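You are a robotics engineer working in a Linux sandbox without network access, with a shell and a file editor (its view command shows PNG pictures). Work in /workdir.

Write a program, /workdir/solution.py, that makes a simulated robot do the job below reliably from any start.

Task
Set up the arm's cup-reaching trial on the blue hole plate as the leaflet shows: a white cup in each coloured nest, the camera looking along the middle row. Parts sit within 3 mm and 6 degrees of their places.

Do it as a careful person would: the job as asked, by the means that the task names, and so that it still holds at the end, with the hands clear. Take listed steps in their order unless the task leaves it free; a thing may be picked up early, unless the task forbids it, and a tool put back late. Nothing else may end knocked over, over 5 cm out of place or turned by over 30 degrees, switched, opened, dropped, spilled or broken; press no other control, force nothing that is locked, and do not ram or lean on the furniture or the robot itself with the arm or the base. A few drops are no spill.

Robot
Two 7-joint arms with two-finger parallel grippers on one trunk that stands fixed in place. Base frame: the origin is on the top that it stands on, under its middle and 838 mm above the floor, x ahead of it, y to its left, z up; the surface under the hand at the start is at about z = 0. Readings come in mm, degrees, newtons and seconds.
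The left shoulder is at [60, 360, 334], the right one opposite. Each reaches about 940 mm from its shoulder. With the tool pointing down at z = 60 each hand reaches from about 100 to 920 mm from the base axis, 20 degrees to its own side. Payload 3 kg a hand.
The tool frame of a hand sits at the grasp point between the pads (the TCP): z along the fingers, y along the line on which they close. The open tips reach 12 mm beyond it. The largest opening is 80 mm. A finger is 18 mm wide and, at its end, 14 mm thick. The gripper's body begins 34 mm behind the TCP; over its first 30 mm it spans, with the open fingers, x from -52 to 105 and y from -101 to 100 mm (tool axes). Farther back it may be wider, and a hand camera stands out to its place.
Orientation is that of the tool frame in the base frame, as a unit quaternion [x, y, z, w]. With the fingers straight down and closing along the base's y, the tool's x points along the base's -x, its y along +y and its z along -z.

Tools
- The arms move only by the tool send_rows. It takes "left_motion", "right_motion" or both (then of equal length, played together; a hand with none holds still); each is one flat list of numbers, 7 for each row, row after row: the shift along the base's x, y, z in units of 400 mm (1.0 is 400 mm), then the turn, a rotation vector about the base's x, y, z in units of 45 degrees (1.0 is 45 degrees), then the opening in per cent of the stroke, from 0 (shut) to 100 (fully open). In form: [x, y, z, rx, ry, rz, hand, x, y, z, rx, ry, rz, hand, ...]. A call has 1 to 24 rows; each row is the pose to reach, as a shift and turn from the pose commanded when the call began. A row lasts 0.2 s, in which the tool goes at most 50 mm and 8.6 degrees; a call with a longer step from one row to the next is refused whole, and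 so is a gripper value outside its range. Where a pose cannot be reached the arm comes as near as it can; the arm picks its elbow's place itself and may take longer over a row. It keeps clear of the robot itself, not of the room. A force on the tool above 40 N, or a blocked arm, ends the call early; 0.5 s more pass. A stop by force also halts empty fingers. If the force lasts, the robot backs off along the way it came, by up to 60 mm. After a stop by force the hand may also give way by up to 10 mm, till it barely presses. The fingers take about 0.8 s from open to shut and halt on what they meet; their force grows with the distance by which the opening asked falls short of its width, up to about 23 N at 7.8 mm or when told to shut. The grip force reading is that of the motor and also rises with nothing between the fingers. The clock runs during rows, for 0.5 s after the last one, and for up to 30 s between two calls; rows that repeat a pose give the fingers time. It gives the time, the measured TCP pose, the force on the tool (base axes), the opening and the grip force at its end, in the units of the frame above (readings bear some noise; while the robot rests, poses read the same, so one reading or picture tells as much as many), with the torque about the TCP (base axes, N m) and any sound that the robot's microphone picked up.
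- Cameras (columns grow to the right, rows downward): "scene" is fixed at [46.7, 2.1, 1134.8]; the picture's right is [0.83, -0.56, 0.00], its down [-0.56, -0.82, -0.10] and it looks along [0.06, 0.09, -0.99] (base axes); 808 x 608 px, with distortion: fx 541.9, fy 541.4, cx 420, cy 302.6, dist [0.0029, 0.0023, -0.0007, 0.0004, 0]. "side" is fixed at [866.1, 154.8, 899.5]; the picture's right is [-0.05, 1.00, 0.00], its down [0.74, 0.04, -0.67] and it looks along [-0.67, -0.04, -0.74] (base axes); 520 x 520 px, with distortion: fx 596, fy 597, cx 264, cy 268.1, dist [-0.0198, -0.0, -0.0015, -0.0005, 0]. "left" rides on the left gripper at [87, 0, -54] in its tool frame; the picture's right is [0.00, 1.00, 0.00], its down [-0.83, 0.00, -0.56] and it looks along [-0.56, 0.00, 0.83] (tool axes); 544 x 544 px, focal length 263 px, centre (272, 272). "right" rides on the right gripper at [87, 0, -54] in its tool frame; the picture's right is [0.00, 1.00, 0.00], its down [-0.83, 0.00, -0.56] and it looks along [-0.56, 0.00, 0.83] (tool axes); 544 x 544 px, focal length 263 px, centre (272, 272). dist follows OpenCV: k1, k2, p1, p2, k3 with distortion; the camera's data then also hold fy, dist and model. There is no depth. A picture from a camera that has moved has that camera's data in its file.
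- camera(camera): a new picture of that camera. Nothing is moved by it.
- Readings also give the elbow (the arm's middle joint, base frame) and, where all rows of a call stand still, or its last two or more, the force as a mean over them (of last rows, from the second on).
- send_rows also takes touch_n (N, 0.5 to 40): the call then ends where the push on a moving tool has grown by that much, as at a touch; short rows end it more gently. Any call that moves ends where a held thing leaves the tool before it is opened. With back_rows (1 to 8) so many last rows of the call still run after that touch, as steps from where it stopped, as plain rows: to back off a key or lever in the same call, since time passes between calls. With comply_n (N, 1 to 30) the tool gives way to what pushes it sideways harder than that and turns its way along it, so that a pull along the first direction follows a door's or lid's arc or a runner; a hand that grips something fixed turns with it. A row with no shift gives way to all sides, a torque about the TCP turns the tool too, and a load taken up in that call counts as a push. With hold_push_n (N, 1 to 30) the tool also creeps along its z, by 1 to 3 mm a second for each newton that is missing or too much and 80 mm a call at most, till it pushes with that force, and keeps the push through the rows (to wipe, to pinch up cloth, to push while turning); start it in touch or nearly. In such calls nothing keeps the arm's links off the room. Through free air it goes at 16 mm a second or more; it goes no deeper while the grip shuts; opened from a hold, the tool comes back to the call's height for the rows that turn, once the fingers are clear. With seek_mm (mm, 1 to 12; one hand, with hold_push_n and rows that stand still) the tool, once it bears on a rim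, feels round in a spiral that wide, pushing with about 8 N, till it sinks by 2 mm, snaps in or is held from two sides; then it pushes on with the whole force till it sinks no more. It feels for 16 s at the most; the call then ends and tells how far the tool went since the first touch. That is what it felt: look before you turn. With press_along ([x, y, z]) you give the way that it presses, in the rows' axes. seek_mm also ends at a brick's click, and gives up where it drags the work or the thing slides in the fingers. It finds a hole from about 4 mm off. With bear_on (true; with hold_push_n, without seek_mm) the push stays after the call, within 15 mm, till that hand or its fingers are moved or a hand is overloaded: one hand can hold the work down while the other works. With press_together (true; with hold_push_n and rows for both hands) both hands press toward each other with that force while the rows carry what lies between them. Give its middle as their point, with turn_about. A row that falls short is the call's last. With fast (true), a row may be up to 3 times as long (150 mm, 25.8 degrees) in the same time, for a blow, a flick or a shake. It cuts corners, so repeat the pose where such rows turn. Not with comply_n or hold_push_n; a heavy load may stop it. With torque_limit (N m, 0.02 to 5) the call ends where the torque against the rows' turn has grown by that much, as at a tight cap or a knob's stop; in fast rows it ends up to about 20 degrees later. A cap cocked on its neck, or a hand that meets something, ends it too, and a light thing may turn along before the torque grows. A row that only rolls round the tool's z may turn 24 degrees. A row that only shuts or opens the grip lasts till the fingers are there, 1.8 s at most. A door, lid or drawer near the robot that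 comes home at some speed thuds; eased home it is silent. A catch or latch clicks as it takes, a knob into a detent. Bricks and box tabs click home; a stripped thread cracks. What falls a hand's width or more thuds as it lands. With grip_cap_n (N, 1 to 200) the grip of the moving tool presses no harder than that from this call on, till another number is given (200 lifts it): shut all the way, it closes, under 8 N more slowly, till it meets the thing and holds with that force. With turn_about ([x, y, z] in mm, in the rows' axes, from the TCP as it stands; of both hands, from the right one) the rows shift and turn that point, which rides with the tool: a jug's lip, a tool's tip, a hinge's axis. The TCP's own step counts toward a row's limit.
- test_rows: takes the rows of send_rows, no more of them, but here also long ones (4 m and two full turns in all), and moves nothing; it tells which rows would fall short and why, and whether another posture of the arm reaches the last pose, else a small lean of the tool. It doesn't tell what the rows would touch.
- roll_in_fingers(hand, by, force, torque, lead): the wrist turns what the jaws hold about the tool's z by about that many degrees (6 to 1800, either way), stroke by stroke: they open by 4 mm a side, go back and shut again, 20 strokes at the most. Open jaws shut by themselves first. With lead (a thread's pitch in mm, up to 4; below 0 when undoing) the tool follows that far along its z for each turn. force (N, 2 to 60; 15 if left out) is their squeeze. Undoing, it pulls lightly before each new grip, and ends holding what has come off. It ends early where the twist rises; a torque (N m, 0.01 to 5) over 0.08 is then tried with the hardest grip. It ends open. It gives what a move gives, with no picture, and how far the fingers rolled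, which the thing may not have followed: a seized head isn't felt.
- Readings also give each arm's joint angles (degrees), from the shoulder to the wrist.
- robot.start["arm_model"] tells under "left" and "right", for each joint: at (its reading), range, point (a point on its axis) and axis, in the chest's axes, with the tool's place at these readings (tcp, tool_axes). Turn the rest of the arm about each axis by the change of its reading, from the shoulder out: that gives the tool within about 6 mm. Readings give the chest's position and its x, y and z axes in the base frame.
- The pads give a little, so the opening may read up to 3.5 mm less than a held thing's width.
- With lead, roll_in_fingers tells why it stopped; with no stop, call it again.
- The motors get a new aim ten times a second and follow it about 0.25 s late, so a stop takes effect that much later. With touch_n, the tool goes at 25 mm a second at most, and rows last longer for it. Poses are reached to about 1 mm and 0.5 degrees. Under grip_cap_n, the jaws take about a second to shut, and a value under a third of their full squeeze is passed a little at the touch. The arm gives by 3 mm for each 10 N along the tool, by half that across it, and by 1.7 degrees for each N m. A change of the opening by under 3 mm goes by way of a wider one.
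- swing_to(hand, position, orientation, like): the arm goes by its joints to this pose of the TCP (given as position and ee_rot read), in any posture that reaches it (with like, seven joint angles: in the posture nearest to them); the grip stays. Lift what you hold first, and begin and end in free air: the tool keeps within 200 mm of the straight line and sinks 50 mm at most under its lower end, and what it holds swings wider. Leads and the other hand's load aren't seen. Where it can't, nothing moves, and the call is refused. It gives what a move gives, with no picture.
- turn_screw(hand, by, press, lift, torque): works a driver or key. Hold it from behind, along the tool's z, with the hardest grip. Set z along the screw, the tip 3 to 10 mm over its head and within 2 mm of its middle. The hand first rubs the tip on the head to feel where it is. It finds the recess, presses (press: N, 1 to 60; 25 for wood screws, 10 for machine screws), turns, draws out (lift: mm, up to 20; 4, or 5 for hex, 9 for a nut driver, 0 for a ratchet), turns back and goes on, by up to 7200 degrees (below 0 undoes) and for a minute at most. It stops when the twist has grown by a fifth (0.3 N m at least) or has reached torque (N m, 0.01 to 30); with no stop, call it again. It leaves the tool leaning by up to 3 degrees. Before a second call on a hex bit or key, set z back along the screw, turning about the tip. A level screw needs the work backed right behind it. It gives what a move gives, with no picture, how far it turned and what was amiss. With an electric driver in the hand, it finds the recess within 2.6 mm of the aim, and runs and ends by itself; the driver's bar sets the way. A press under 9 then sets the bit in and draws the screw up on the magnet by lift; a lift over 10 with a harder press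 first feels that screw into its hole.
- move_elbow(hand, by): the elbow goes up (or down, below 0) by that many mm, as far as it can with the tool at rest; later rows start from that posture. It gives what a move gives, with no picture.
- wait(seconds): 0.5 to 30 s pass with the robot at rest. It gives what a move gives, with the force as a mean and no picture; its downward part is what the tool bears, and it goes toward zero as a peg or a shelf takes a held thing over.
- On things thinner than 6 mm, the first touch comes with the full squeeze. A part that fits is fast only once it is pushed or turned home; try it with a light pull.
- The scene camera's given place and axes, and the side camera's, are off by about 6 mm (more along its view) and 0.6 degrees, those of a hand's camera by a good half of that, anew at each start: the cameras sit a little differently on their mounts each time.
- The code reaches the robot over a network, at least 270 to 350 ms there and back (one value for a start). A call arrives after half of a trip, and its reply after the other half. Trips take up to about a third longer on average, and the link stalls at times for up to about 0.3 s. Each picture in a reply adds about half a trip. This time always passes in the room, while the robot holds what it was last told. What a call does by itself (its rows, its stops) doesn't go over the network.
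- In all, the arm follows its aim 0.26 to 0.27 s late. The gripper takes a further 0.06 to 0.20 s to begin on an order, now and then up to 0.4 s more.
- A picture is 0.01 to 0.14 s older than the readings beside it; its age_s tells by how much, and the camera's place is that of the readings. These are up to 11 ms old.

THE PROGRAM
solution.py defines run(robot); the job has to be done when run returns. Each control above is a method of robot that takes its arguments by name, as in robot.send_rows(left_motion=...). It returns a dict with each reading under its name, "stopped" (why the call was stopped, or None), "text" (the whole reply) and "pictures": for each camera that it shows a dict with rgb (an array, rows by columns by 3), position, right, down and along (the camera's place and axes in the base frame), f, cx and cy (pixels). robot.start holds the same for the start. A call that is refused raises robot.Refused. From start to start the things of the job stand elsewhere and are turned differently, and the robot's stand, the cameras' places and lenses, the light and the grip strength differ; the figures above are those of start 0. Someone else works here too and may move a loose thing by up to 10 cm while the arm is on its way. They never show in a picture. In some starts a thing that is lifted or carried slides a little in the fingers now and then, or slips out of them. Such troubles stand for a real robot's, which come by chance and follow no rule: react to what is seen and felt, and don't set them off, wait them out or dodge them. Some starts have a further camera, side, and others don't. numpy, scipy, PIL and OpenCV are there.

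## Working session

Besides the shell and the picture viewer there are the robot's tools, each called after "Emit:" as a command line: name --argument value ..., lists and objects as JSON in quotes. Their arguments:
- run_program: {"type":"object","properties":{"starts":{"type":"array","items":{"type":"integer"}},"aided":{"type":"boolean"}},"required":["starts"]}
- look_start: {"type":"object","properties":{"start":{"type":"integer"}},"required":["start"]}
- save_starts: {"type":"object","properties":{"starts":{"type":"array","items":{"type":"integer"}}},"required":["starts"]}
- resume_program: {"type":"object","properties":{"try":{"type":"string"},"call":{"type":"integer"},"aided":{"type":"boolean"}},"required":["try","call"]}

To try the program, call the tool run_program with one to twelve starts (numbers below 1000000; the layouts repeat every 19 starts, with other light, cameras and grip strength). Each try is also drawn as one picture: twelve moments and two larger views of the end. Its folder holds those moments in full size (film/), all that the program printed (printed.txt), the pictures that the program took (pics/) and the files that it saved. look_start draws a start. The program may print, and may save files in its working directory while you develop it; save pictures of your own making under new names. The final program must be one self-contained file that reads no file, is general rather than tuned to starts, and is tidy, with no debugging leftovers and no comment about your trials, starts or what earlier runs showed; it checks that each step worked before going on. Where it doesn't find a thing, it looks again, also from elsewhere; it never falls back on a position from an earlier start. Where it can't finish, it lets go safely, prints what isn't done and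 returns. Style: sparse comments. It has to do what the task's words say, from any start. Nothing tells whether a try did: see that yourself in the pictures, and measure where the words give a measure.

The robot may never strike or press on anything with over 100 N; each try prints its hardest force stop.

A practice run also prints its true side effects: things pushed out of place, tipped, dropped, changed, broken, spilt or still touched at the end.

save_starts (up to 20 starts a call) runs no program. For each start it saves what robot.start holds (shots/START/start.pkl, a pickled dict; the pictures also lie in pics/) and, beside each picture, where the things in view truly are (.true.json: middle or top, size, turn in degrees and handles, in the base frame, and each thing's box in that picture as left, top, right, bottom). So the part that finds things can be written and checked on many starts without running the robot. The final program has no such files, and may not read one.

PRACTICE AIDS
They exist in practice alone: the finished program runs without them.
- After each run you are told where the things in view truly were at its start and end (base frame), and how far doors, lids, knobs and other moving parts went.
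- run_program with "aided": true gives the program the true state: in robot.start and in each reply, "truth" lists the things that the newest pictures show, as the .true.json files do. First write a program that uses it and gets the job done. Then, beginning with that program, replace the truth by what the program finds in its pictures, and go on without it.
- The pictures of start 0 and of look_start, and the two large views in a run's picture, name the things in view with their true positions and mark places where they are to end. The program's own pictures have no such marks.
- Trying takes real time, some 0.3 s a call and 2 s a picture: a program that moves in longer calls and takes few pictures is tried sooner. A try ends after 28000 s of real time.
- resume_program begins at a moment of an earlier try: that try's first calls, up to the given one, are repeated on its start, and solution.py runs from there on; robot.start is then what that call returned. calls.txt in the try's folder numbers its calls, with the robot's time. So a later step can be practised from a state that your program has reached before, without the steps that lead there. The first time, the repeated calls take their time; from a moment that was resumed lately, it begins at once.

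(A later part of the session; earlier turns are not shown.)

```bash
cd /workdir; sed -n 521,1000p solution.py
```

```text
LENS = Shape('black', coated(ANY, (0, 15)) + coated(PAINTED, (10.9, 15), (10.9, 28.1), (0, 28.1)), [(11.5, 15, 29.5)])
BLOB = Shape('white', coated(PAINTED, *[(22 * np.sin(a), 22 - 22 * np.cos(a)) for a in np.linspace(0, np.pi, 9)]), [])
LENS_MOUNT = pose((0, 0, 55), turn(0, np.pi / 2))
LEAFLET = Leaflet()
SHAPES = {'tall post': post(94, 'green'), 'medium post': post(69, 'yellow'), 'short post': post(44, 'red'),
          'mast': post(129, 'black'), 'green nest': nest('green'), 'yellow nest': nest('yellow'),
          'red nest': nest('red'), 'cup 1': CUP, 'cup 2': CUP, 'cup 3': CUP, 'camera': CAMERA}
TOWERS = [('short post', 'red nest', 'D1'), ('medium post', 'yellow nest', 'C3'), ('tall post', 'green nest', 'E3')]
NEST_FLOOR = 20


def on_top(name, hole):
    return HOLES[hole] + (SHAPES[name].length - 2 * PEG) * UP


# The leaflet's steps in order: the kind of part, and the place of its foot on the plate.
STEPS = ([(name, HOLES[hole] - PEG * UP) for name, _, hole in TOWERS[::-1]] + [('mast', HOLES['A2'] - PEG * UP)]
         + [(name, on_top(below, hole)) for below, name, hole in TOWERS] + [('camera', on_top('mast', 'A2'))]
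         + [('cup', on_top(below, hole) + NEST_FLOOR * UP) for below, _, hole in TOWERS])


def fittings(plate):
    """The plate and the two rails with their tabs, and the table's rim."""
    rails = [box((-reach, y - 16, 0), (reach, y + 16, top), plate)
             for y in (-225, 225) for reach, top in ((125, DECK), (147, 5))]
    rim = [box((-460, y, 0), (900, y + 100, 9), plate) for y in (-580, 420)]
    rim.append(box((-460, -580, 0), (-360, 520, 9), plate))
    return [box((-80, -135, 0), (80, 135, DECK), plate), box((-12, -158, 0), (12, 158, 5), plate)] + rails + rim


def fixtures(plate):
    """The table, which comes first, its fittings, and the robot's trunk."""
    return [box((-900, -900, -200), (900, 900, 0), plate)] + fittings(plate) + TRUNK


def walls(plate, ahead=385):
    """The cell's frame and its camera's foot, the bench to the left, the side bounds, and a bound behind the trunk."""
    return [box((ahead, -900, 0), (900, 900, 1500), plate), box((345, 220, 0), (900, 430, 60), plate),
            box((-900, 560, 0), (900, 1200, 190), plate), box((-900, 730, 0), (900, 1200, 1500), plate),
            box((-900, -1200, 0), (900, -745, 1500), plate), box((-900, -1, 0), (-110, 1, 1500))]


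# ---------------------------------------------------------------- pictures

def ramp(value, low, high):
    return np.clip((value - low) / (high - low), 0, 1).astype(np.float32)


def blur(image, sigma):
    return cv2.GaussianBlur(image, (0, 0), sigma)


def paint_maps(rgb):
    """How much each pixel looks like each paint, after balancing the picture on its grey areas."""
    rgb = blur(rgb.astype(np.float32), .7) + 6
    upper = rgb[:340:4, ::4].reshape(-1, 3)
    grey = np.median(upper[upper.max(1) < 1.4 * upper.min(1)], 0)
    shades = np.log(rgb / grey)
    light, tint = shades.max(2), np.ptp(shades, axis=2)
    r, g, b = (2 * shades - blur(shades, 3.)).transpose(2, 0, 1)  # sharpened, as the posts' bands are thin
    plain = ramp(tint, .4, .22)
    return {'red': ramp(r - g, .3, .55) * ramp(g - b, .45, .25),
            'yellow': ramp(g - b, .25, .55) * ramp(r - g, -.05, .05),
            'green': ramp(g - r, .12, .35) * ramp(g - b, -.05, .08),
            'blue': ramp(b - r, .25, .45) * ramp(b - g, .03, .12),
            'black': ramp(light, -.45, -.8) * ramp(tint, .6, .4),
            'white': plain * ramp(light, -.95, -.55)}


def edge_fields(rgb):
    """Edge strength and doubled direction, evened out so that faint edges count too; sharp and blurred."""
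    light = blur((rgb.astype(np.float32) / 255) ** 2.2, .7)
    scale = 32 * (blur(light, 3.) + .004) ** .7
    gx, gy = (cv2.Scharr(light, cv2.CV_32F, *order) / scale for order in ((1, 0), (0, 1)))
    field = np.dstack([(gx * gx - gy * gy).mean(2), 2 * (gx * gy).mean(2)])
    strength = np.linalg.norm(field, axis=2) ** .5
    floor = .025 + 2 * np.median(strength[:340])
    level = blur(cv2.dilate(strength, np.ones((3, 3))), 1.)
    sharp = field / ((strength + 1e-6) * np.hypot(level, floor))[..., None]
    return [sharp, 1.6 * blur(sharp, 1.5), 2.6 * blur(sharp, 3.)]


def project(points, place, optics):
    (focal, cx, cy), place = optics, place.astype(points.dtype)
    x, y, z = place[:3, :3].T @ (points.reshape(-1, 3).T - place[:3, 3:])
    scale = focal / np.maximum(z, 1)
    return np.stack([cx + x * scale, cy + y * scale], -1).reshape(points.shape[:-1] + (2,))


class View:
    def __init__(self, picture, hand, width, mount, robot_solids):
        self.hand, self.robot_solids = hand, robot_solids
        self.given = pose(picture['position'], np.array([picture[k] for k in ('right', 'down', 'along')]).T)
        self.place = self.given @ mount
        self.optics = float(picture['f']), float(picture['cx']) - .5, float(picture['cy']) - .5
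        rgb = np.asarray(picture['rgb'], np.uint8)
        mask = self.beside_hand(width, mount, rgb.shape[:2])
        self.blueness, self.open = rgb[..., 2].copy(), np.uint8(255 * mask)
        self.paints = {paint: np.uint8(255 * image * mask) for paint, image in paint_maps(rgb).items()}
        self.edges = [np.int16(np.dstack([field, mask]) * mask[..., None] * 4096) for field in edge_fields(rgb)]

    def beside_hand(self, width, mount, shape):
        mask = np.ones(shape, np.float32)
        pieces = [(piece + (0, width / 2, 0)) * (1, side, 1) for piece in FINGER_OUTLINES for side in (1, -1)]
        for corners in pieces + [PALM_OUTLINE]:
            hull = cv2.convexHull(project(corners, HAND_CAMERA @ mount, self.optics).round().astype(np.int32))
            cv2.fillConvexPoly(mask, hull, 0)
        mask[[0, 1, -1]] = mask[:, [0, 1, -2, -1]] = 0
        return mask

    def weight(self, point):
        return min(1, (330 / np.linalg.norm(self.place[:3, 3] - point)) ** 2)

    def project(self, points):
        return project(points, self.place, self.optics)

    def sample(self, image, points):
        return self.pixels(image, self.project(points))

    def shows(self, T, points):
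        return self.sample(self.open, carry(T, points))

    @staticmethod
    def pixels(image, uv):
        count = uv.size // 2
        flat = np.zeros((count // 512 + 1, 512, 2), np.float32)
        flat.reshape(-1, 2)[:count] = np.clip(uv.reshape(-1, 2), -9, 9999)
        values = cv2.remap(image, flat, None, cv2.INTER_LINEAR).reshape((-1,) + image.shape[2:])
        full = np.float32(255 if image.dtype == np.uint8 else 4096)
        return values[:count].reshape(uv.shape[:-1] + image.shape[2:]) / full


def seen_share(views, paint, points):
    """The share of the views that show this paint at each point."""
    return (sum(view.sample(view.paints[paint], points) for view in views)
            / (sum(view.sample(view.open, points) for view in views) + .3))


def level_grid(xs, ys, z):
    return np.stack(np.meshgrid(xs, ys, [z], indexing='ij'), -1)[:, :, 0].astype(float)


# ---------------------------------------------------------------- the plate, and the cameras' mounts

def rough_plate(views):
    grid = level_grid(np.arange(0, 700, 3), np.arange(-500, 500, 3), DECK)
    count, labels, stats, _ = cv2.connectedComponentsWithStats(np.uint8(seen_share(views, 'blue', grid) > .5))
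    if count < 2 or stats[1:, 4].max() * 9 < 20000:
        return None
    centre, size, angle = cv2.minAreaRect(np.float32(grid[labels == 1 + stats[1:, 4].argmax()][:, :2]))
    options = [pose((*centre, 0), turn(2, rad(angle + 90 * (size[0] > size[1]) + half))) for half in (0, 180)]
    stripe = level_grid(np.arange(-90, -60, 2), np.arange(-130, 130, 10), DECK)
    return max(options, key=lambda T: seen_share(views, 'yellow', carry(T, stripe)).sum()) @ pose((-4, 0, 0))


def spot_holes(view, plate):
    """The plate's open holes, each as its place on the plate and its pixel."""
    found, steps = [], np.arange(-18, 18.1, .5)
    patch = level_grid(steps, steps, 0)
    for hole in HOLES.values():
        points = carry(plate, patch + hole)
        sight = view.place[:3, 3] - spot(plate, hole)
        if view.sample(view.open, points).min() < 1 or sight[2] < .55 * np.linalg.norm(sight):
            continue
        blueness, blue = view.sample(view.blueness, points), view.sample(view.paints['blue'], points) > .5
        if blue.mean() < .6:
            continue
        count, labels = cv2.connectedComponents(np.uint8(blueness < .7 * np.median(blueness[blue])))
        for label in range(1, count):
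            blob = patch[labels == label]
            centre = blob.mean(0)
            reach = np.linalg.norm(patch - centre, axis=2)
            if (60 < len(blob) / 4 < 165 and reach[labels == label].max() < 1.22 * np.sqrt(len(blob) / 4 / np.pi)
                    and blue[(reach > 9) & (reach < 11)].mean() > .8):
                found.append([*hole, *view.project(spot(plate, hole + centre))])
    return np.array(found)


def fit_mounts(sightings, plate):
    """Fits the plate's pose and both cameras' mounts to all the holes seen so far."""
    def unpack(x):
        mounts = [pose(m[:3], Rot.from_rotvec(m[3:] / 600).as_matrix()) for m in x[3:].reshape(2, 6)]
        return pose((*(plate[:2, 3] + x[:2]), 0), turn(2, x[2] / 200) @ plate[:3, :3]), dict(zip(SIDE, mounts))

    def misses(x):
        T, mounts = unpack(x)
        out = [(project(carry(T, holes[:, :3]), given @ mounts[hand], optics) - holes[:, 3:]).ravel()
               for hand, given, optics, holes in sightings]
        return np.concatenate(out + [.01 * x[:3], .08 * x[3:]])

    return unpack(least_squares(misses, np.zeros(15), loss='soft_l1', f_scale=.3).x)


# ---------------------------------------------------------------- fitting shapes to pictures

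FREE, FLAT = np.eye(6), np.eye(6)[[0, 1, 5]]


def in_plain_view(view, points, solids):
    eye, centre = view.place[:3, 3], points.mean(0)
    reach, spread = np.linalg.norm(eye - centre), np.linalg.norm(points - centre, axis=1).max()
    steps = np.r_[3:40:4, 40:reach - 40:10]
    line = centre + np.outer(steps, unit(eye - centre))
    near = [solid for solid in solids + view.robot_solids if distance([solid], line, spread + 9).min() < spread + 8]
    return distance(near, points[:, None] + unit(eye - points)[:, None] * steps[:, None], 1.).min(1) > -.5


def glimpses(shape, T, views, solids):
    """For each view, the shape's edge and surface points that nothing hides."""
    out = []
    for view in views:
        eye, middle = view.place[:3, 3], spot(T, shape.middle)
        if np.linalg.norm(eye - middle) > 600 + shape.radius or view.shows(T, shape.balls[:, :3]).mean() < .15:
            continue
        points, ways, painted, bare = shape.outline(spot(np.linalg.inv(T), eye))
        if len(points) > 5:
            seen = np.split(in_plain_view(view, carry(T, np.vstack([points, painted, bare])), solids),
                            np.cumsum([len(points), len(painted)]))
            if seen[0].sum() > 5:
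                out.append((view, view.weight(middle), points[seen[0]], ways[seen[0]], painted[seen[1]], bare[seen[2]]))
    return out


def edge_support(view, level, points, ways):
    uv = view.project(points)
    du, dv = np.moveaxis(view.project(points + ways) - uv, -1, 0)
    field = view.pixels(view.edges[level], uv)
    support = (field[..., 0] * (dv * dv - du * du) - 2 * field[..., 1] * du * dv) / (du * du + dv * dv + 1e-9)
    return support.sum(-1), field[..., 2].sum(-1)


def paint_support(view, paint, points):
    if not points.size:
        return np.zeros((2, len(points)))
    return view.sample(view.paints[paint], points).sum(-1), view.sample(view.open, points).sum(-1)


def verdict(tally):
    """How well a pose agrees with the pictures: 0.4 and more where the thing is, 0.2 and less elsewhere."""
    edges, edge_count, painted, painted_count, stained, bare_count = tally
    colour = np.minimum(1.3 * (painted + .6) / (painted_count + 1), 1) - stained / (bare_count + 1)
    return edges / (edge_count + 12) * (.2 + .8 * np.clip(colour, 0, 1))


def match(shape, seen, poses, level=0):
    tally = np.zeros((6, len(poses)))
    for view, weight, points, ways, painted, bare in seen:
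        turned = ways @ np.swapaxes(poses[:, :3, :3], 1, 2)
        tally += weight * np.array([*edge_support(view, level, carry(poses, points), turned),
                                    *paint_support(view, shape.paint, carry(poses, painted)),
                                    *paint_support(view, shape.paint, carry(poses, bare))])
    return verdict(tally)


def end_match(shape, seen, poses, level=0):
    """A match in which the edges that run round the part must agree too, as only they show a slide along it."""
    rings = [(view, weight, points[ways[:, 2] == 0], ways[ways[:, 2] == 0], *coats)
             for view, weight, points, ways, *coats in seen]
    return np.minimum(match(shape, seen, poses, level), match(shape, rings, poses, level))


def nudged(T, pivot, twists):
    """T shifted (mm) and turned about the pivot (degrees)."""
    return pose(pivot + twists[..., :3], Rot.from_rotvec(twists[..., 3:], degrees=True).as_matrix()) @ pose(-pivot) @ T


def refine(shape, T, views, solids, freedoms, levels=(2, 1, 0), trust=0., measure=match):
    """Climbs to the best match near T. Each row of `freedoms` is a twist the size of the doubt along it.

    Straying from T by that much costs `trust`, which pins down what the pictures leave open.
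    """
    rng, spread, score, strayed = np.random.default_rng(0), np.eye(len(freedoms)), 0., 0.
    for level in levels:
        seen = glimpses(shape, T, views, solids)
        pivot, mean = spot(T, shape.middle), np.zeros(len(freedoms))
        for _ in range(3 if level else 5):
            tries = rng.multivariate_normal(mean, spread, 25 * len(freedoms))
            tries[0] = mean
            scores = measure(shape, seen, nudged(T, pivot, tries @ freedoms), level)
            scores -= trust * ((strayed + tries) ** 2).sum(1)
            best = tries[np.argsort(-scores)[:4 * len(freedoms)]]
            spread = .8 * (best - mean).T @ (best - mean) / len(best) + .1 * spread
            mean, score = best.mean(0), scores.max()
        T, strayed = nudged(T, pivot, mean @ freedoms), strayed + mean
        spread += .02 * np.eye(len(freedoms))
    return T, score


def shift_and_lean(T, shift, lean):
    return np.vstack([shift * FREE[:3], lean * np.c_[np.zeros((2, 3)), T[:3, :2].T]])


def find_leaflet(views, plate):
    places = level_grid(np.arange(60, 400, 8), np.arange(-350, 350, 8), 0).reshape(-1, 3)
    poses = (plate @ pose(places[:, None], turn(2, rad(np.arange(-45, 46, 3))))).reshape(-1, 4, 4)
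    blue = np.concatenate([seen_share(views, 'blue', carry(some, LEAFLET.drawings)).mean(1)
                           for some in np.array_split(poses, 8)])
    poses = poses[np.argsort(-blue)[:600]]
    scores = match(LEAFLET, [(view, 1, *LEAFLET.outline(None)) for view in views], poses, 2)
    return max((refine(LEAFLET, T, views, [], FLAT * [[6], [6], [2]], (2, 1)) for T in poses[np.argsort(-scores)[:3]]),
               key=lambda fit: fit[1])


@functools.cache
def sketches(shape):
    """A few edge and surface points of the shape as seen from every tenth degree off its axis."""
    angles = rad(np.arange(.1, 181, 10))
    outlines = [shape.outline(eye) for eye in shape.middle + 350 * around(np.sin(angles), np.cos(angles), 0)]
    few = [[part[np.linspace(0, len(part) - 1, count).astype(int)] if len(part) else np.full((count, 3), 1e4)
            for part, count in zip(outline, (36, 36, 6, 6))] for outline in outlines]
    points, ways, painted, bare = (np.array(part) for part in zip(*few))
    return np.concatenate([ways] + [part - shape.middle for part in (points, painted, bare)], 1, dtype=np.float32)


def rough_match(shape, poses, views):
    centres, axes, tally = np.float32(spot(poses, shape.middle)), poses[:, :3, 2], np.zeros((6, len(poses)))
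    for view in views:
        sight = view.place[:3, 3] - centres
        reach = np.linalg.norm(sight, axis=1)
        within = np.flatnonzero((view.sample(view.open, centres[:, None])[:, 0] > 0) & (reach < 620))
        for k in np.array_split(within, 1 + len(within) // 3000) if len(within) else []:
            rise = (sight[k] * axes[k]).sum(1)
            toward = unit(sight[k] - rise[:, None] * axes[k])
            table = sketches(shape)[np.degrees(np.arccos(rise / (reach[k] + 1e-3)) / 10).round().astype(int)]
            table = table @ np.float32(np.stack([toward, np.cross(axes[k], toward), axes[k]], 1))
            points, painted, bare = np.split(table[:, 36:] + centres[k, None], (36, 42), 1)
            tally[:, k] += np.minimum(1, (330 / reach[k]) ** 2) * [
                *edge_support(view, 2, points, table[:, :36]), *paint_support(view, shape.paint, painted),
                *paint_support(view, shape.paint, bare)]
    return verdict(tally)


def likely_poses(shape, views, plate, seats, solids):
    """Resting poses all over the table that look most like the shape, best first."""
    floor = carry(plate, level_grid(np.arange(-360, 400, 6), np.arange(-480, 500, 6), 0))
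    floor = floor + DECK * UP * (distance(solids, floor + 10 * UP) < 0)[..., None]
    tinges = [cv2.dilate(view.paints[shape.paint], np.ones((9, 9))) for view in views]
    poses = [plate @ pose(ALL_HOLES - shape.peg * UP), np.array(seats)]
    for lean, height in shape.rests:
        anchors = floor + UP * (height + (shape.anchor - shape.middle[2]) * np.cos(rad(lean)))
        share = sum(view.sample(tinge, anchors) for view, tinge in zip(views, tinges)) / (
            sum(view.sample(view.open, anchors) for view in views) + .5)
        anchors = anchors[(share > .25) & (distance(solids, anchors) > 6)]
        if len(anchors) > 400 and lean % 180 and shape.paint == 'white':
            anchors = anchors[np.argsort(-rough_match(BLOB, pose(anchors - BLOB.middle), views))[:400]]
        headings = rad(np.arange(0, 360, 15) if lean % 180 else [0])
        resting = pose(anchors[:, None], turn(2, headings) @ turn(1, rad(lean))) @ pose(-shape.anchor * UP)
        poses.append(resting.reshape(-1, 4, 4))
    poses = np.concatenate(poses)
    poses = poses[distance(solids, carry(poses, np.outer([PEG + 5, shape.length - 5], UP))).min(1) > 3]
    scores = rough_match(shape, poses, views)
    while len(poses) and scores.max() > 0:
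        best = poses[scores.argmax()]
        yield best
        other = (np.linalg.norm(spot(poses - best, shape.middle), axis=1) > 16) | (poses[:, :3, 2] @ best[:3, 2] < .87)
        poses, scores = poses[other], scores[other]


# ---------------------------------------------------------------- what is known of the table

SURE, DOUBTFUL, GONE = .48, .3, .22
PLAIN_LENS = .15
UNSEEN_ROOM = walls(pose((210, 60, 0)), 470) + [box((-900, -900, -200), (1100, 900, 268))]


def lens_solids(name, T):
    return LENS.solids(T @ LENS_MOUNT) if name == 'camera' else []


def part_solids(name, T):
    return SHAPES[name].solids(T) + lens_solids(name, T)


def part_balls(name):
    if name != 'camera':
        return SHAPES[name].balls
    return np.vstack([CAMERA.balls, np.c_[carry(LENS_MOUNT, LENS.balls[:, :3]), LENS.balls[:, 3]]])


def aligned(T, axis, pivot):
    """T turned the short way about a point of its own, so that its z lies along the axis."""
    return pose(spot(T, pivot), Rot.align_vectors([axis], [T[:3, 2]])[0].as_matrix() @ T[:3, :3]) @ pose(-pivot)


def alike(shape, A, B, shift, lean):
    return np.linalg.norm(spot(A - B, shape.middle)) < shift and A[:3, 2] @ B[:3, 2] > np.cos(lean)


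def dark_area(T, headings, views, solids):
    """For each heading of the lens: how much of it shows dark, less what should and does not."""
    mounts = spin(2, headings) @ LENS_MOUNT
    points = carry(mounts, LENS.skin).reshape(-1, 3)
    patches = LENS.skin_normals * np.hypot(*LENS.skin[:, :2].T)[:, None]
    normals = carry(pose(R=mounts[:, :3, :3]), patches).reshape(-1, 3)
    total, placed = 0, carry(T, points)
    for view in views:
        eye = spot(np.linalg.inv(T), view.place[:3, 3])
        seen = CAMERA.in_sight(points, eye) & in_plain_view(view, placed, solids)
        dark = view.sample(view.paints['black'], placed) - .4 * view.sample(view.open, placed)
        total += view.weight(T[:3, 3]) * (normals * unit(eye - points)).sum(-1).clip(0) * seen * dark
    return total.reshape(len(headings), -1).sum(1) / 100


def fit_lens(T, views, solids, within=180):
    """Turns the trial camera about its axis to where its lens is seen, and tells how plainly it is."""
    headings = rad(np.linspace(-within, within, 49))
    areas = dark_area(T, headings, views, solids)
    T, headings = T @ spin(2, headings[areas.argmax()]), rad(np.arange(-10, 10.1, .5))
    seen = glimpses(LENS, T @ LENS_MOUNT, views, solids + CAMERA.solids(T))
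    lenses = T @ spin(2, headings) @ LENS_MOUNT
    scores = match(LENS, seen, lenses, 1) + match(LENS, seen, lenses) - headings ** 2
    return T @ spin(2, headings[scores.argmax()]), areas.max()


class World:
    def __init__(self):
        self.plate = self.leaflet = None
        self.mounts = {hand: np.eye(4) for hand in SIDE}
        self.parts, self.hints, self.views, self.sightings = {}, {}, [], []
        self.held, self.trapped, self.mirages = None, None, []

    def missing(self):
        return [name for name in SHAPES if name not in self.parts and name != self.held]

    def loose_solids(self, without):
        return [solid for name, T in self.parts.items() if name not in without for solid in part_solids(name, T)]

    def solids(self, *without):
        """Everything in the way of an arm. What has not been found yet is given ample room."""
        if self.plate is None:
            return TRUNK + UNSEEN_ROOM
        stand = self.stand() or [box((130, -400, 0), (500, 400, 268), self.plate)]
        return fixtures(self.plate) + walls(self.plate) + stand + self.loose_solids(without)

    def stand(self):
        return [] if self.leaflet is None else LEAFLET.solids(self.leaflet)

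    def hiding(self, *without):
        return fixtures(self.plate) + walls(self.plate) + PEDESTALS + self.stand() + self.loose_solids(without)

    def seat(self, step):
        return self.plate @ pose(STEPS[step][1])

    def seats(self, name):
        return [self.seat(step) for step, (kind, _) in enumerate(STEPS) if name.startswith(kind)]

    def seat_near(self, name, T):
        return next((seat for seat in self.seats(name) if apart(T, seat) < 6), None)

    def clutter(self, *without):
        berth = [ball(100, T[:3, 3]) for name, T in self.parts.items() if name == self.trapped and name not in without]
        return TRUNK + PEDESTALS + self.stand() + self.loose_solids(without) + berth

    def trial(self):
        return [rod(27, 0, 80, self.seat(step)) for step in range(len(STEPS))]

    def open_ground(self, radius):
        """Level places of this radius on the table and on the plate."""
        grid = level_grid(np.arange(-180, 200, 15), np.arange(-375, 380, 15), 0).reshape(-1, 3)
        on_plate = (np.abs(grid[:, :2]) < (80 - radius, 135 - radius)).all(1)
        on_table = distance(fittings(np.eye(4)), grid) > radius
        return carry(self.plate, np.vstack([grid[on_plate] + DECK * UP, grid[on_table]]))

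    def occupant(self, step):
        """The part that sits in this step's place as it should, or None."""
        for name, T in self.parts.items():
            shift, twist = gap(self.seat(step), T)
            centred = np.linalg.norm(shift) < (2.6 if SHAPES[name].peg else 2.1) and tilt(T) < rad(4)
            if name.startswith(STEPS[step][0]) and centred and (name != 'camera' or abs(twist[2]) < rad(3.25)):
                return name

    def placed(self):
        return [self.occupant(step) for step in range(len(STEPS))]

    def unplaced(self):
        return [name for name in self.tops() if name not in self.placed()]

    def tops(self):
        return [name for name, T in self.parts.items() if not self.covered(T)]
```

```bash
cd /workdir; sed -n 1001,1460p solution.py
```

```text
    def stack(self, name):
        return [other for other, T in self.parts.items() if np.hypot(*gap(T, self.parts[name])[0][:2]) < 5]

    def floor(self, shape, T):
        """The height of the foot of a part that stands here: on the table, on the plate or a rail, or in a hole."""
        raised_ground = distance(fixtures(self.plate), T[:3, 3] * (1, 1, 0) + 10 * UP) < 0
        in_hole = np.hypot(*(carry(self.plate, ALL_HOLES) - T[:3, 3])[:, :2].T).min() < 4
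        return DECK * raised_ground - shape.peg * in_hole

    def calibrate(self, views):
        for view in views:
            holes = spot_holes(view, self.plate)
            if len(holes) > 2:
                self.sightings.append((view.hand, view.given, view.optics, holes))
        self.plate, self.mounts = fit_mounts(self.sightings, self.plate)
        for view in self.views + views:
            view.place = view.given @ self.mounts[view.hand]

    def find_furniture(self):
        if self.plate is None:
            self.plate = rough_plate(self.views)
            for _ in range(2 if self.plate is not None else 0):
                self.sightings = []
                self.calibrate(self.views)
            if len(self.sightings) < 3:
                self.plate = None
        if self.plate is not None:
            T, score = find_leaflet(self.views, self.plate)
            self.leaflet = T if score > DOUBTFUL else self.leaflet

    def fit(self, name, T, solids):
        """The best pose near T and its score. A part that is nearly upright is also tried as standing level."""
        shape = SHAPES[name]
        fits = [refine(shape, T, self.views, solids, shift_and_lean(T, 4, 8))]
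        T = fits[0][0]
        if tilt(T) < rad(16):
            fits, T = fits[:int(tilt(T) > rad(8))], aligned(T, UP, shape.middle)
            seat = self.seat_near(name, T)
            drop = (self.floor(shape, T) if seat is None else seat[2, 3]) - T[2, 3]
            T = raised(T, drop) if abs(drop) < (7 if seat is None else 3) else T
            fits.append(refine(shape, T, self.views, solids, FLAT[:2], (1, 0)))
        return max((self.weigh(name, *fit, solids) for fit in fits), key=lambda fit: fit[1])

    def weigh(self, name, T, score, solids):
        """A pose counts for less where it floats, sinks in, leans oddly, is hardly in view or has misled before."""
        shape, views = SHAPES[name], self.views
        if name == 'camera':
            T, area = fit_lens(T, views, solids)
            score += np.clip(.2 * (area - .2), -.1, .05)
        points = part_balls(name)[:, :3]
        points = points[points[:, 2] >= shape.peg] if tilt(T) < .1 and T[2, 3] > 2 else points
        adrift = abs(distance(solids, carry(T, points)).min()) * (self.seat_near(name, T) is None)
        odd = min(abs(tilt(T) - rad(lean)) for lean, _ in shape.rests) > rad(7)
        seen = glimpses(shape, T, views, solids)
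        sights = sum(weight * view.shows(T, edge).mean() for view, weight, edge, *_ in seen)
        mirages = sum(other is shape and alike(shape, T, mirage, 15, rad(30)) for other, mirage in self.mirages)
        return T, (score + .03 * (tilt(T) < .01) - .03 * odd - min(.03 * max(adrift - 2, 0), .2)
                   - .2 * max(1.6 - sights, 0) - .05 * mirages)

    def find(self, name, hints, least):
        """Tries the hints and the likely resting poses; a weak best fit is also tried leaning further each way."""
        shape, solids, best = SHAPES[name], self.hiding(), (None, 0.)
        guesses = likely_poses(shape, self.views, self.plate, self.seats(name), solids)
        for k, T in enumerate(itertools.chain(hints, itertools.islice(guesses, 14))):
            if k > len(hints) + 2 and best[1] > SURE:
                break
            best = max(best, self.fit(name, T, solids), key=lambda fit: fit[1])
        for axis, lean in itertools.product((3, 4), (25, -25)):
            if GONE < best[1] < SURE + .05:
                leaning = nudged(best[0], spot(best[0], shape.middle), shift_and_lean(best[0], 0, lean)[axis])
                T, score = self.fit(name, leaning, solids)
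                best = (T, score) if score > best[1] + .05 else best
        if best[1] > least:
            self.parts[name] = best[0]

    def search(self, least):
        """Checks the known parts in the survey's pictures, top ones first, then looks for the others."""
        wanted = {name: self.hints.pop(name, []) for name in self.missing()}
        mistakable = {SHAPES[name].paint for name in wanted}
        for name in reversed([name for name in SHAPES if name in self.parts]):
            known = self.parts[name]
            if not self.covered(known):
                T, score = self.fit(name, known, self.hiding(name))
                turned = name == 'camera' and T[:3, 1] @ known[:3, 1] < np.cos(rad(4))
                if score < (.4 if SHAPES[name].paint in mistakable else DOUBTFUL):
                    wanted[name] = [self.parts.pop(name)]
                elif not alike(SHAPES[name], known, T, 8, rad(10)):
                    wanted[name] = [self.parts.pop(name), T]
                elif turned or not alike(SHAPES[name], known, T, 3, rad(6)):
                    self.parts[name] = T
        for bar, (name, hints) in itertools.product((SURE, least), wanted.items()):
            if name not in self.parts and hints and self.covered(hints[0]):
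                self.parts[name] = hints[0]
            elif name not in self.parts:
                self.find(name, hints, bar)
        self.hints = {name: wanted[name] for name in self.missing()}

    def covered(self, T):
        """Whether another part rests on top of the one at T."""
        return any(np.hypot(*gap(T, other)[0][:2]) < 5 and other[2, 3] > T[2, 3] + 10 for other in self.parts.values())

    def track(self, name, view, must_see):
        """Where a close picture shows a known part, with the score, which is None if it is hardly in view."""
        shape, T = SHAPES[name], self.parts[name]
        solids = self.hiding(name) + lens_solids(name, T)
        seen = glimpses(shape, T, [view], solids)
        whole = len(shape.outline(spot(np.linalg.inv(T), view.place[:3, 3]))[0])
        share = sum(weight * view.shows(T, edge).sum() for _, weight, edge, *_ in seen) / whole
        if share < (.25 if must_see else .7):
            return T, None
        freedoms = FLAT[:2 if tilt(T) < rad(3) else 3] * 1.5
        found, score = refine(shape, T, [view], solids, freedoms, (1, 0), .004)
        if alike(shape, T, found, 3, rad(5)):
            return found, score
        return refine(shape, found, [view], solids, freedoms, trust=.002)

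    def lose(self, name):
        self.mirages.append((SHAPES[name], self.parts.pop(name)))


def play_in_fingers(tool, middle, view):
    """Two slides and a turn between the pads; the last two twists only take up the errors of the hand's camera."""
    x, y, z = tool[:3, :3].T
    return np.array([np.r_[x, 0, 0, 0], np.r_[z, 0, 0, 0], np.r_[np.cross(y, middle - tool[:3, 3]) * rad(1), y],
                     np.r_[y, 0, 0, 0], np.r_[unit(middle - view.place[:3, 3]), 0, 0, 0]])


def fit_held(name, tool, T, view, solids, doubts=(.7, .7, .8, 1.2, 2), levels=(1, 0)):
    freedoms = play_in_fingers(tool, spot(T, SHAPES[name].middle), view) * np.c_[list(doubts)]
    return refine(SHAPES[name], T, [view], solids + lens_solids(name, T), freedoms, levels, .012, end_match)


def likely_slides(shape, T, play):
    """Sets of poses that a held part may have slid to, straight down first, with the doubts of a fit from there."""
    yield raised(T, -np.arange(3, 34, 1.5)), (1, 2, .8, 1.2, 1), (1, 0)
    for angle in (0, -15, 15, -30, 30):
        slides = level_grid(np.arange(-32, 33, 4), np.arange(-8, 37, 4), angle).reshape(-1, 3)
        yield nudged(T, spot(T, shape.middle), slides @ play[:3]), (3, 3, 6 if angle else 2, 1.2, 0), (2, 1, 0)


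def fit_in_hand(name, tool, grip, view, solids):
    """The held part's pose in the tool's frame, as grasped unless it has plainly slid or turned, and its score."""
    shape, T = SHAPES[name], tool @ grip
    play = play_in_fingers(tool, spot(T, shape.middle), view)
    seen_at, best = fit_held(name, tool, T, view, solids)
    bar, seen = max(1.55 * best, DOUBTFUL), glimpses(shape, T, [view], solids + lens_solids(name, T))
    for starts, doubts, levels in likely_slides(shape, T, play):
        between_pads = distance(shape.solids(np.eye(4)), spot(np.linalg.inv(starts), tool[:3, 3])) < 9
        odds = end_match(shape, seen, starts, 2) - .003 * np.linalg.norm(spot(starts - T, shape.middle), axis=1)
        start = starts[(odds + between_pads).argmax()]
        slid, score = fit_held(name, tool, start, view, solids, doubts, levels)
        turned_end_on = start[:3, 2] @ T[:3, 2] < .99 and abs(play[4, :3] @ slid[:3, 2]) > np.cos(rad(18))
        if score > bar and not turned_end_on:
            seen_at, best, bar, grip = slid, score, score + .06, np.linalg.inv(tool) @ slid
            grip[1, 3] = 0
    if name == 'camera':
        turned, area = fit_lens(seen_at, [view], solids, 15)
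        if area > PLAIN_LENS:
            grip = grip @ np.linalg.inv(seen_at) @ turned
    return grip, best


# ---------------------------------------------------------------- choosing a grasp

STANDOFF, LIFT, RUN_UP = 70., 60., 7.
EASY = 4.5
PUSH_GRID, BLOCKED = level_grid(np.arange(-200, 201, 10), np.arange(-200, 201, 10), 0), 99.
SPINS = spin(2, rad(np.arange(0, 360, 15)))
PARKED_ARM = {hand: arm_solids(hand, PARKED, ARMS_APART) for hand in SIDE}
Grasp = collections.namedtuple('Grasp', 'cost hold width key places place_costs')
Plan = collections.namedtuple('Plan', 'cost hand hold width opening entry')
NO_PLAN = Plan(np.inf, *[None] * 5)


def body_room(shape, holds, balls):
    """How far the hand stays from the part's own turned body."""
    points = carry(holds, balls[:, :3])
    across = np.hypot(points[..., 0], points[..., 1])[..., None] - shape.stretches[0]
    return (np.hypot(across, points[..., 2:] - shape.stretches[1]).min(-1) - balls[:, 3]).min(-1)


@functools.cache
def ways_to_hold(shape):
    """For each width: tool poses in the shape's frame that close along its y, with their pitches and costs."""
    out = []
    for width, low, high in shape.grips:
        deep = [high - 26] * (high - low > 50)
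        heights = [*np.linspace(low + 4, high - 4, 2 + int((high - low) / 9)), *deep]
        pitch, height, back = np.array(list(itertools.product(range(-170, 181, 10), heights, (0, 4, 7)))).T
        holds = pose(np.outer(height, UP), pointing_down(0, rad(pitch))) @ pose(np.outer(-back, UP))
        line = carry(np.linalg.inv(holds), np.outer(np.arange(low + .5, high), UP))
        overlap = ((np.abs(line[..., 0]) < 8) & (line[..., 2] > -6) & (line[..., 2] < 10.5)).sum(1)
        clear = (body_room(shape, holds, hand_balls(width + 2)) > -.5) & (body_room(shape, holds, PALM) > 6)
        usable = clear & (overlap >= 7) & ((back == 0) | (np.abs(pitch) > 25))
        shallow = ((14 - high + height).clip(0) + 7 * (height > max(deep, default=high))) * (np.abs(pitch) < 35)
        cost = (2.5 * (1 - overlap / 16).clip(0) + .015 * back ** 2 + .012 * np.abs(height - shape.middle[2])
                + .06 * shallow)
        out.append((width, holds[usable], pitch[usable], cost[usable]))
    return out


def hand_costs(tools, opening, solids, wanted=True, steepest=rad(86), margin=2.):
    """The cost of having the hand at each tool pose, with its straight ways back and up. The table is solids[0]."""
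    balls = hand_balls(opening)
    lean = np.arccos(np.clip(-tools[..., 2, 2], -1, 1))
    live = (lean < steepest) & wanted
    low, room = np.zeros(live.shape), np.full(live.shape, 20.)
    if live.any():
        low[live] = ball_room(solids[:1], tools[live], balls)
    live &= low > margin + .4
    for move, length in [(backed, 0.)] + [(move, length) for length in (15., 35., 65.) for move in (backed, raised)]:
        if live.any():
            on_the_way = ball_room(solids[1:] + KEEP_OUT, move(tools[live], length), balls, 62) - .04 * length
            room[live] = np.minimum(room[live], on_the_way)
            live &= room > margin
    return np.where(live, (lean / rad(45)) ** 2 + 3 * (1 - room / 12).clip(0) ** 2 + (1 - low / 8).clip(0), np.inf)


def station(hand, T, solids, near, way_in):
    """The cost and the posture from which the arm goes straight in to T, and can leave back or up."""
    paths = {move: move(T, np.linspace(0, length, 4)) for move, length in ((backed, STANDOFF), (raised, LIFT))}
    if ball_room(PARKED_ARM[OTHER[hand]], np.concatenate(list(paths.values())), PALM).min() < 10:
        return np.inf, None
    Q, solids = postures(hand, T), solids + PARKED_ARM[OTHER[hand]]
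    costs = awkwardness(Q) + .2 * swing_time(Q, near)
    order = np.argsort(costs)[:180:3]
    order = order[arm_room(hand, Q[order], solids) > 0] if len(order) else order
    if not len(order):
        return np.inf, None
    order = order[np.unique(np.linspace(0, 1, 7) ** 2 * (len(order) - 1) // 1).astype(int)]
    ways = {move: follow(hand, Q[order], path[1:]) for move, path in paths.items()}
    passed = np.concatenate(list(ways.values()), 1)
    jerk = np.max([np.abs(np.diff(way, axis=1, prepend=Q[order, None])).max((1, 2)) for way in ways.values()], 0)
    room = arm_room(hand, passed, solids).min(1)
    costs = costs[order] + .5 * awkwardness(passed).max(1) + 20 * (jerk - rad(9)).clip(0) + .25 * (6 - room).clip(0)
    costs[(room < 0) | (jerk > rad(16))] = np.inf
    return costs.min(), ways[way_in][costs.argmin(), -1]


def cheapest(known_costs, further_cost, patience):
    """The best of options whose further costs are slow to work out: its cost, its index and what came with it."""
    best, left = (np.inf, None, None), 8 * patience
    for k in np.argsort(known_costs):
        if known_costs[k] >= best[0] - .4 or left == 0:
            break
        cost, result = further_cost(k)
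        left -= 1
        if known_costs[k] + cost < best[0]:
            best, left = (known_costs[k] + cost, k, result), patience
    return best


def best_station(hand, tools, costs, solids, near, way_in):
    return cheapest(costs, lambda k: station(hand, tools[k], solids, near, way_in), 12)


def level_spin(T):
    """The turn about a part's axis that brings its y level."""
    return spin(2, np.arctan2(T[2, 1], T[2, 0]) if tilt(T) > .05 else 0.)


def grasp_options(name, T, targets, solids, spare, steepest):
    """Grasps that leave the hand room at T and at a target. A single target is keyed: its heading counts."""
    keyed, spins, options = len(targets) == 1, level_spin(T) @ SPINS, []
    lens = lens_solids(name, T)
    for width, holds, pitches, hold_costs in ways_to_hold(SHAPES[name]):
        picks, places = T @ spins @ holds[:, None], (targets @ spins if keyed else targets) @ holds[:, None]
        wanted = ball_room(lens, picks, hand_balls(width)) > 3
        wanted &= (-places[..., 2, 2] > np.cos(steepest)).any(1, keepdims=True)
        pick_costs = hand_costs(picks, width + spare, solids + lens, wanted, steepest) + hold_costs[:, None]
        pick_costs += .3 * (1 + picks[..., :3, 0] @ T[:3, 1]) * bool(lens)
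        wanted = np.isfinite(pick_costs) if keyed else np.isfinite(pick_costs).any(1, keepdims=True)
        place_costs = hand_costs(places, width + spare, solids, wanted, steepest)
        costs = pick_costs + (place_costs if keyed else place_costs.min(1, keepdims=True))
        for pitch, j in itertools.product(np.unique(pitches), range(len(spins))):
            k = np.where(pitches == pitch, costs[:, j], np.inf).argmin()
            ends = slice(j, j + 1) if keyed else slice(None)
            if pitches[k] == pitch and costs[k, j] < np.inf:
                options.append(Grasp(costs[k, j], spins[j] @ holds[k], width, (width, k, j * keyed), places[k, ends],
                                     place_costs[k, ends] - place_costs[k, ends].min()))
    return options


def plan_move(name, T, targets, solids, postures_now, failures):
    """The best grasp that takes a part from T to one of the target poses."""
    def setback(tool):
        """A change of arms costs a little. A grasp like one that has failed costs much, and is dropped in the end."""
        gaps = [gap(tool, other) for other_hand, other in failures if other_hand == hand]
        failed = sum(np.exp(-3 * twist @ twist - shift @ shift / 2000) for shift, twist in gaps)
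        return .6 * (np.abs(postures_now[hand] - PARKED).max() < .1) + 3 * failed if failed < 2.5 else np.inf

    def arm_cost(k):
        grasp = grasps[k]
        if placing.get(grasp.key) == np.inf:
            return np.inf, None
        cost, entry = station(hand, T @ grasp.hold, solids, postures_now[hand], backed)
        if cost < np.inf and grasp.key not in placing:
            placing[grasp.key] = best_station(hand, grasp.places, grasp.place_costs, solids, entry, raised)[0]
        return cost + placing.get(grasp.key, 0), entry

    best = NO_PLAN
    for spare, steepest, surcharge, good_enough in ((14, 35, 0, 3.5), (14, 86, 0, 6), (8, 86, 1.2, np.inf)):
        grasps = grasp_options(name, T, targets, solids, spare, rad(steepest))
        for hand in SIDE:
            placing, known = {}, np.array([surcharge + grasp.cost + setback(T @ grasp.hold) for grasp in grasps])
            cost, k, entry = cheapest(np.where(known < best.cost - .4, known, np.inf), arm_cost, 40)
            if cost < best.cost:
                best = Plan(cost, hand, grasps[k].hold, grasps[k].width, grasps[k].width + spare, entry)
        if best.cost < good_enough:
            break
    return best


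def lift_cost(name, T, solids):
    """How hard it is for a hand to take a part straight up from where it is; under EASY it has fair room."""
    if ball_room(solids, raised(T, np.arange(PEG + 2, 120, 8)), part_balls(name)).min() < 1:
        return np.inf
    return min((grasp.cost for grasp in grasp_options(name, T, T[None], solids, 12, rad(75))), default=np.inf)


def pushing_poses(name, T, way):
    """Tool poses that have the closed fingertips just behind a part that is to go this way."""
    points, body, fingers = carry(T, part_balls(name)[:, :3]), part_solids(name, T), hand_balls(0)[:-len(PALM)]
    low, high = points.min(0), points.max(0)
    leans = [np.eye(3)] + [turn(2, heading) @ turn(1, lean) @ turn(2, -heading)
                           for heading in rad(np.arange(0, 360, 45)) for lean in rad([15, 30, 45])]
    turns = np.array(leans)[:, None] @ pointing_down(np.arctan2(way[1], way[0]) + rad([0, 90, 180, 270]))
    tools = backed(pose((low + high) * (.5, .5, 0), turns.reshape(-1, 3, 3)), 9.)
    highest, tips = spot(T, SHAPES[name].middle)[2] + 8, carry(tools, fingers[:, :3])[..., 2].min(1) - 3
    heights = [z for z in (low[2] + 4, low[2] + 9, DECK + 2.4, low[2] + 28) if low[2] < z < highest]
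    tools = raised(tools, np.subtract.outer(heights, tips)).reshape(-1, 4, 4)
    run_up = pose(np.outer(np.arange(-100, 0, 2), way))
    touching = ball_room(body, run_up[:, None] @ tools, fingers) < 0
    tools = run_up[touching.argmax(0)] @ tools
    return pose(-RUN_UP * way) @ tools[touching.any(0) & (ball_room(body, tools, PALM) > 8)]


def way_out(name, T, solids):
    """For each shift of a part on PUSH_GRID: the push still needed for an easy grasp, or BLOCKED."""
    def least_cost(tools, opening, wanted, enough):
        tools = tools[ball_room(solids[:1], tools, hand_balls(opening)) > 2.4] if len(tools) else tools
        least = np.where(wanted, np.inf, 0)
        for tool in np.random.default_rng(0).permutation(tools)[:60]:
            least = np.minimum(least, hand_costs(shifts @ tool, opening, solids, least > enough))
        return np.where(wanted, least, np.inf)

    shape, balls, shifts = SHAPES[name], part_balls(name), pose(PUSH_GRID)
    below = spot(T, shape.middle) * (1, 1, 0) + (carry(T, balls[:, :3])[:, 2].min() - 4) * UP
    free = ball_room(solids + PEDESTALS, shifts @ raised(T, 2.), balls) > -1.5
    free &= distance(solids, below + PUSH_GRID) < 0
    elsewhere = free & (np.linalg.norm(PUSH_GRID, axis=2) > 25) & (below[0] + PUSH_GRID[..., 0] > 40)
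    costs = np.where(free, BLOCKED - 1, BLOCKED)
    for width, holds, _, _ in ways_to_hold(shape):
        tools = (T @ level_spin(T) @ SPINS[:, None] @ holds).reshape(-1, 4, 4)
        tools = tools[(tilt(tools) > rad(145)) & (ball_room(lens_solids(name, T), tools, hand_balls(width + 14)) > 2)]
        costs = np.minimum(costs, 2 * least_cost(tools, width + 14, elsewhere, .3))
    ways = around(1, 0, rad(np.arange(0, 360, 45)))
    able = [least_cost(pushing_poses(name, T, way), 0, free & (costs > 1), BLOCKED) < np.inf for way in ways]
    for _, (way, can) in itertools.product(PUSH_GRID, zip(ways, able)):
        onward = ndimage.shift(costs, -way[:2].round(), order=0, cval=BLOCKED)
        costs = np.where(can, np.minimum(costs, onward + .5), costs)
    return costs


def plan_push(name, T, solids, postures_now, failures):
    """A push with the fingertips that brings a part nearer to the open: hand, entry posture, first pose, stroke."""
    headings = rad(np.arange(0, 360, 15))
    shifts = around(np.c_[[30., 55., 85., 120.]], 0, headings).reshape(-1, 3)
    cells = np.int32((np.multiply.outer(np.linspace(.1, 1, 10), shifts) - PUSH_GRID[0, 0]) / 10 + .5)
    passed = way_out(name, T, solids)[cells[..., 0], cells[..., 1]]
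    slant = np.abs(unit(shifts) @ T[:3, 2] * np.cross(unit(shifts), T[:3, 2])[:, 2])
    ranks = np.where(passed.max(0) < BLOCKED, passed[-1] + np.linalg.norm(shifts, axis=1) * (.01 + .04 * slant), np.inf)
    for shift in shifts[np.argsort(ranks)[:min(40, np.isfinite(ranks).sum())]]:
        starts, stroke = pushing_poses(name, T, unit(shift)), shift + RUN_UP * unit(shift)
        costs = hand_costs(starts, 0, solids + part_solids(name, T)) + .04 * starts[:, 2, 3]
        for share in np.linspace(.2, 1, 5):
            costs += hand_costs(pose(share * stroke) @ starts, 0, solids, np.isfinite(costs)) / 5
        options = {hand: best_station(hand, starts, costs, solids, postures_now[hand], backed) for hand in SIDE}
        for hand, (_, k, entry) in sorted(options.items(), key=lambda option: option[1][0]):
            if k is not None and all(other != hand or apart(failed, starts[k]) > 15 for other, failed in failures):
                way = np.concatenate([backed(starts[k], np.arange(STANDOFF, 0, -15)),
                                      pose(np.outer(np.linspace(0, 1, 9), stroke)) @ starts[k]])
                if arm_room(hand, follow(hand, entry[None], way), solids + PARKED_ARM[OTHER[hand]]).min() > 0:
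                    return hand, entry, starts[k], stroke


def roomiest(places, rooms, least, count, spacing):
    chosen = []
    while len(chosen) < count and rooms.max() > least:
        chosen.append(places[rooms.argmax()])
        rooms = np.where(np.linalg.norm(places - chosen[-1], axis=1) < spacing, 0, rooms)
    return pose(np.reshape(chosen, (-1, 1, 3)))


def standing_places(name, world):
    """Upright poses well clear of the other parts and of the trial: in a spare hole or, for a cup, on the table."""
    shape, others = SHAPES[name], world.clutter(name) + world.trial()
    places = carry(world.plate, ALL_HOLES - PEG * UP) if shape.peg else world.open_ground(shape.radius + 3)
    rooms = distance(others, places + 20 * UP, 130) - .05 * np.linalg.norm(places - world.plate[:3, 3], axis=1)
    return (roomiest(places, rooms, shape.radius, 10, 50) @ SPINS[::2]).reshape(-1, 4, 4)


def lying_places(name, world, T, for_long, lean=90):
    """Targets in which a part rests in the open, leaning about so much; the trial camera's lens stays as in T."""
    shape = SHAPES[name]
    lean, height = min(shape.rests, key=lambda rest: abs(rest[0] - lean))
    rest, rolls = pose(height * UP, turn(1, rad(lean))) @ pose(-shape.middle), SPINS[::2 if lean == 180 else 12]
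    if name == 'camera':
        rest, rolls = rest @ level_spin(rest) @ level_spin(T).T, SPINS[:1]
        rest = raised(rest, -carry(rest, part_balls(name)[:, :3])[:, 2].min())
    places = world.open_ground(np.hypot(shape.middle[2] * .7, shape.radius) + 3)
    rooms = distance(world.clutter(name) + world.trial() * for_long, places + 10 * UP, 170)
    rooms = rooms + places[:, 2] - .1 * np.linalg.norm(places - world.plate[:3, 3], axis=1)
    return [place[0] @ SPINS[(3 * k + j) % 24] @ rest @ rolls for k in (0, 2, 6, 4, 1, 7, 3, 5)
            for j, place in enumerate(roomiest(places, rooms, shape.middle[2] + 15, 4, 110))]


# ---------------------------------------------------------------- the job

SURVEY = {'right': [(355, -135, 180), (370, -270, 100), (265, -135, 60), (220, 45, 0)],
          'left': [(355, 90, 180), (400, 270, -150), (355, 440, -120), (265, 270, -90), (260, 150, -10)]}
MOST_MOVES = 80


class Stuck(Exception):
    """The job cannot be finished."""


class Askew(Trouble):
    """The picture does not show the held part in any pose that it should have."""


def first(options):
    return next(filter(None, options), None)


class Job:
    def __init__(self, robot):
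        self.robot, self.world = robot, World()
        self.arms = {hand: Arm(robot, hand) for hand in SIDE}
        self.arm, self.rng = self.arms['right'], np.random.default_rng(0)
        self.grip = self.plan = self.source = self.targets = None
        self.failures, self.moved, self.cleared, self.doubted, self.camera_views = [], [], [], [], []
        self.unsure = True

    # ---- getting about

    def postures(self):
        return {hand: arm.q for hand, arm in self.arms.items()}

    def obstacles(self, arm):
        other = self.arms[OTHER[arm.hand]]
        return self.world.solids() + arm_solids(other.hand, other.q, ARMS_APART)

    def rise(self, arm, height):
        """Lifts the tool straight up toward this height, as far as the arm goes freely."""
        path = raised(arm.tool, np.arange(15., height - arm.tool[2, 3] + 15, 15))
        if len(path):
            solids, other = [] if self.world.plate is None else walls(self.world.plate), self.arms[OTHER[arm.hand]]
            room = ball_room(arm_solids(other.hand, other.q), path, PALM)
```

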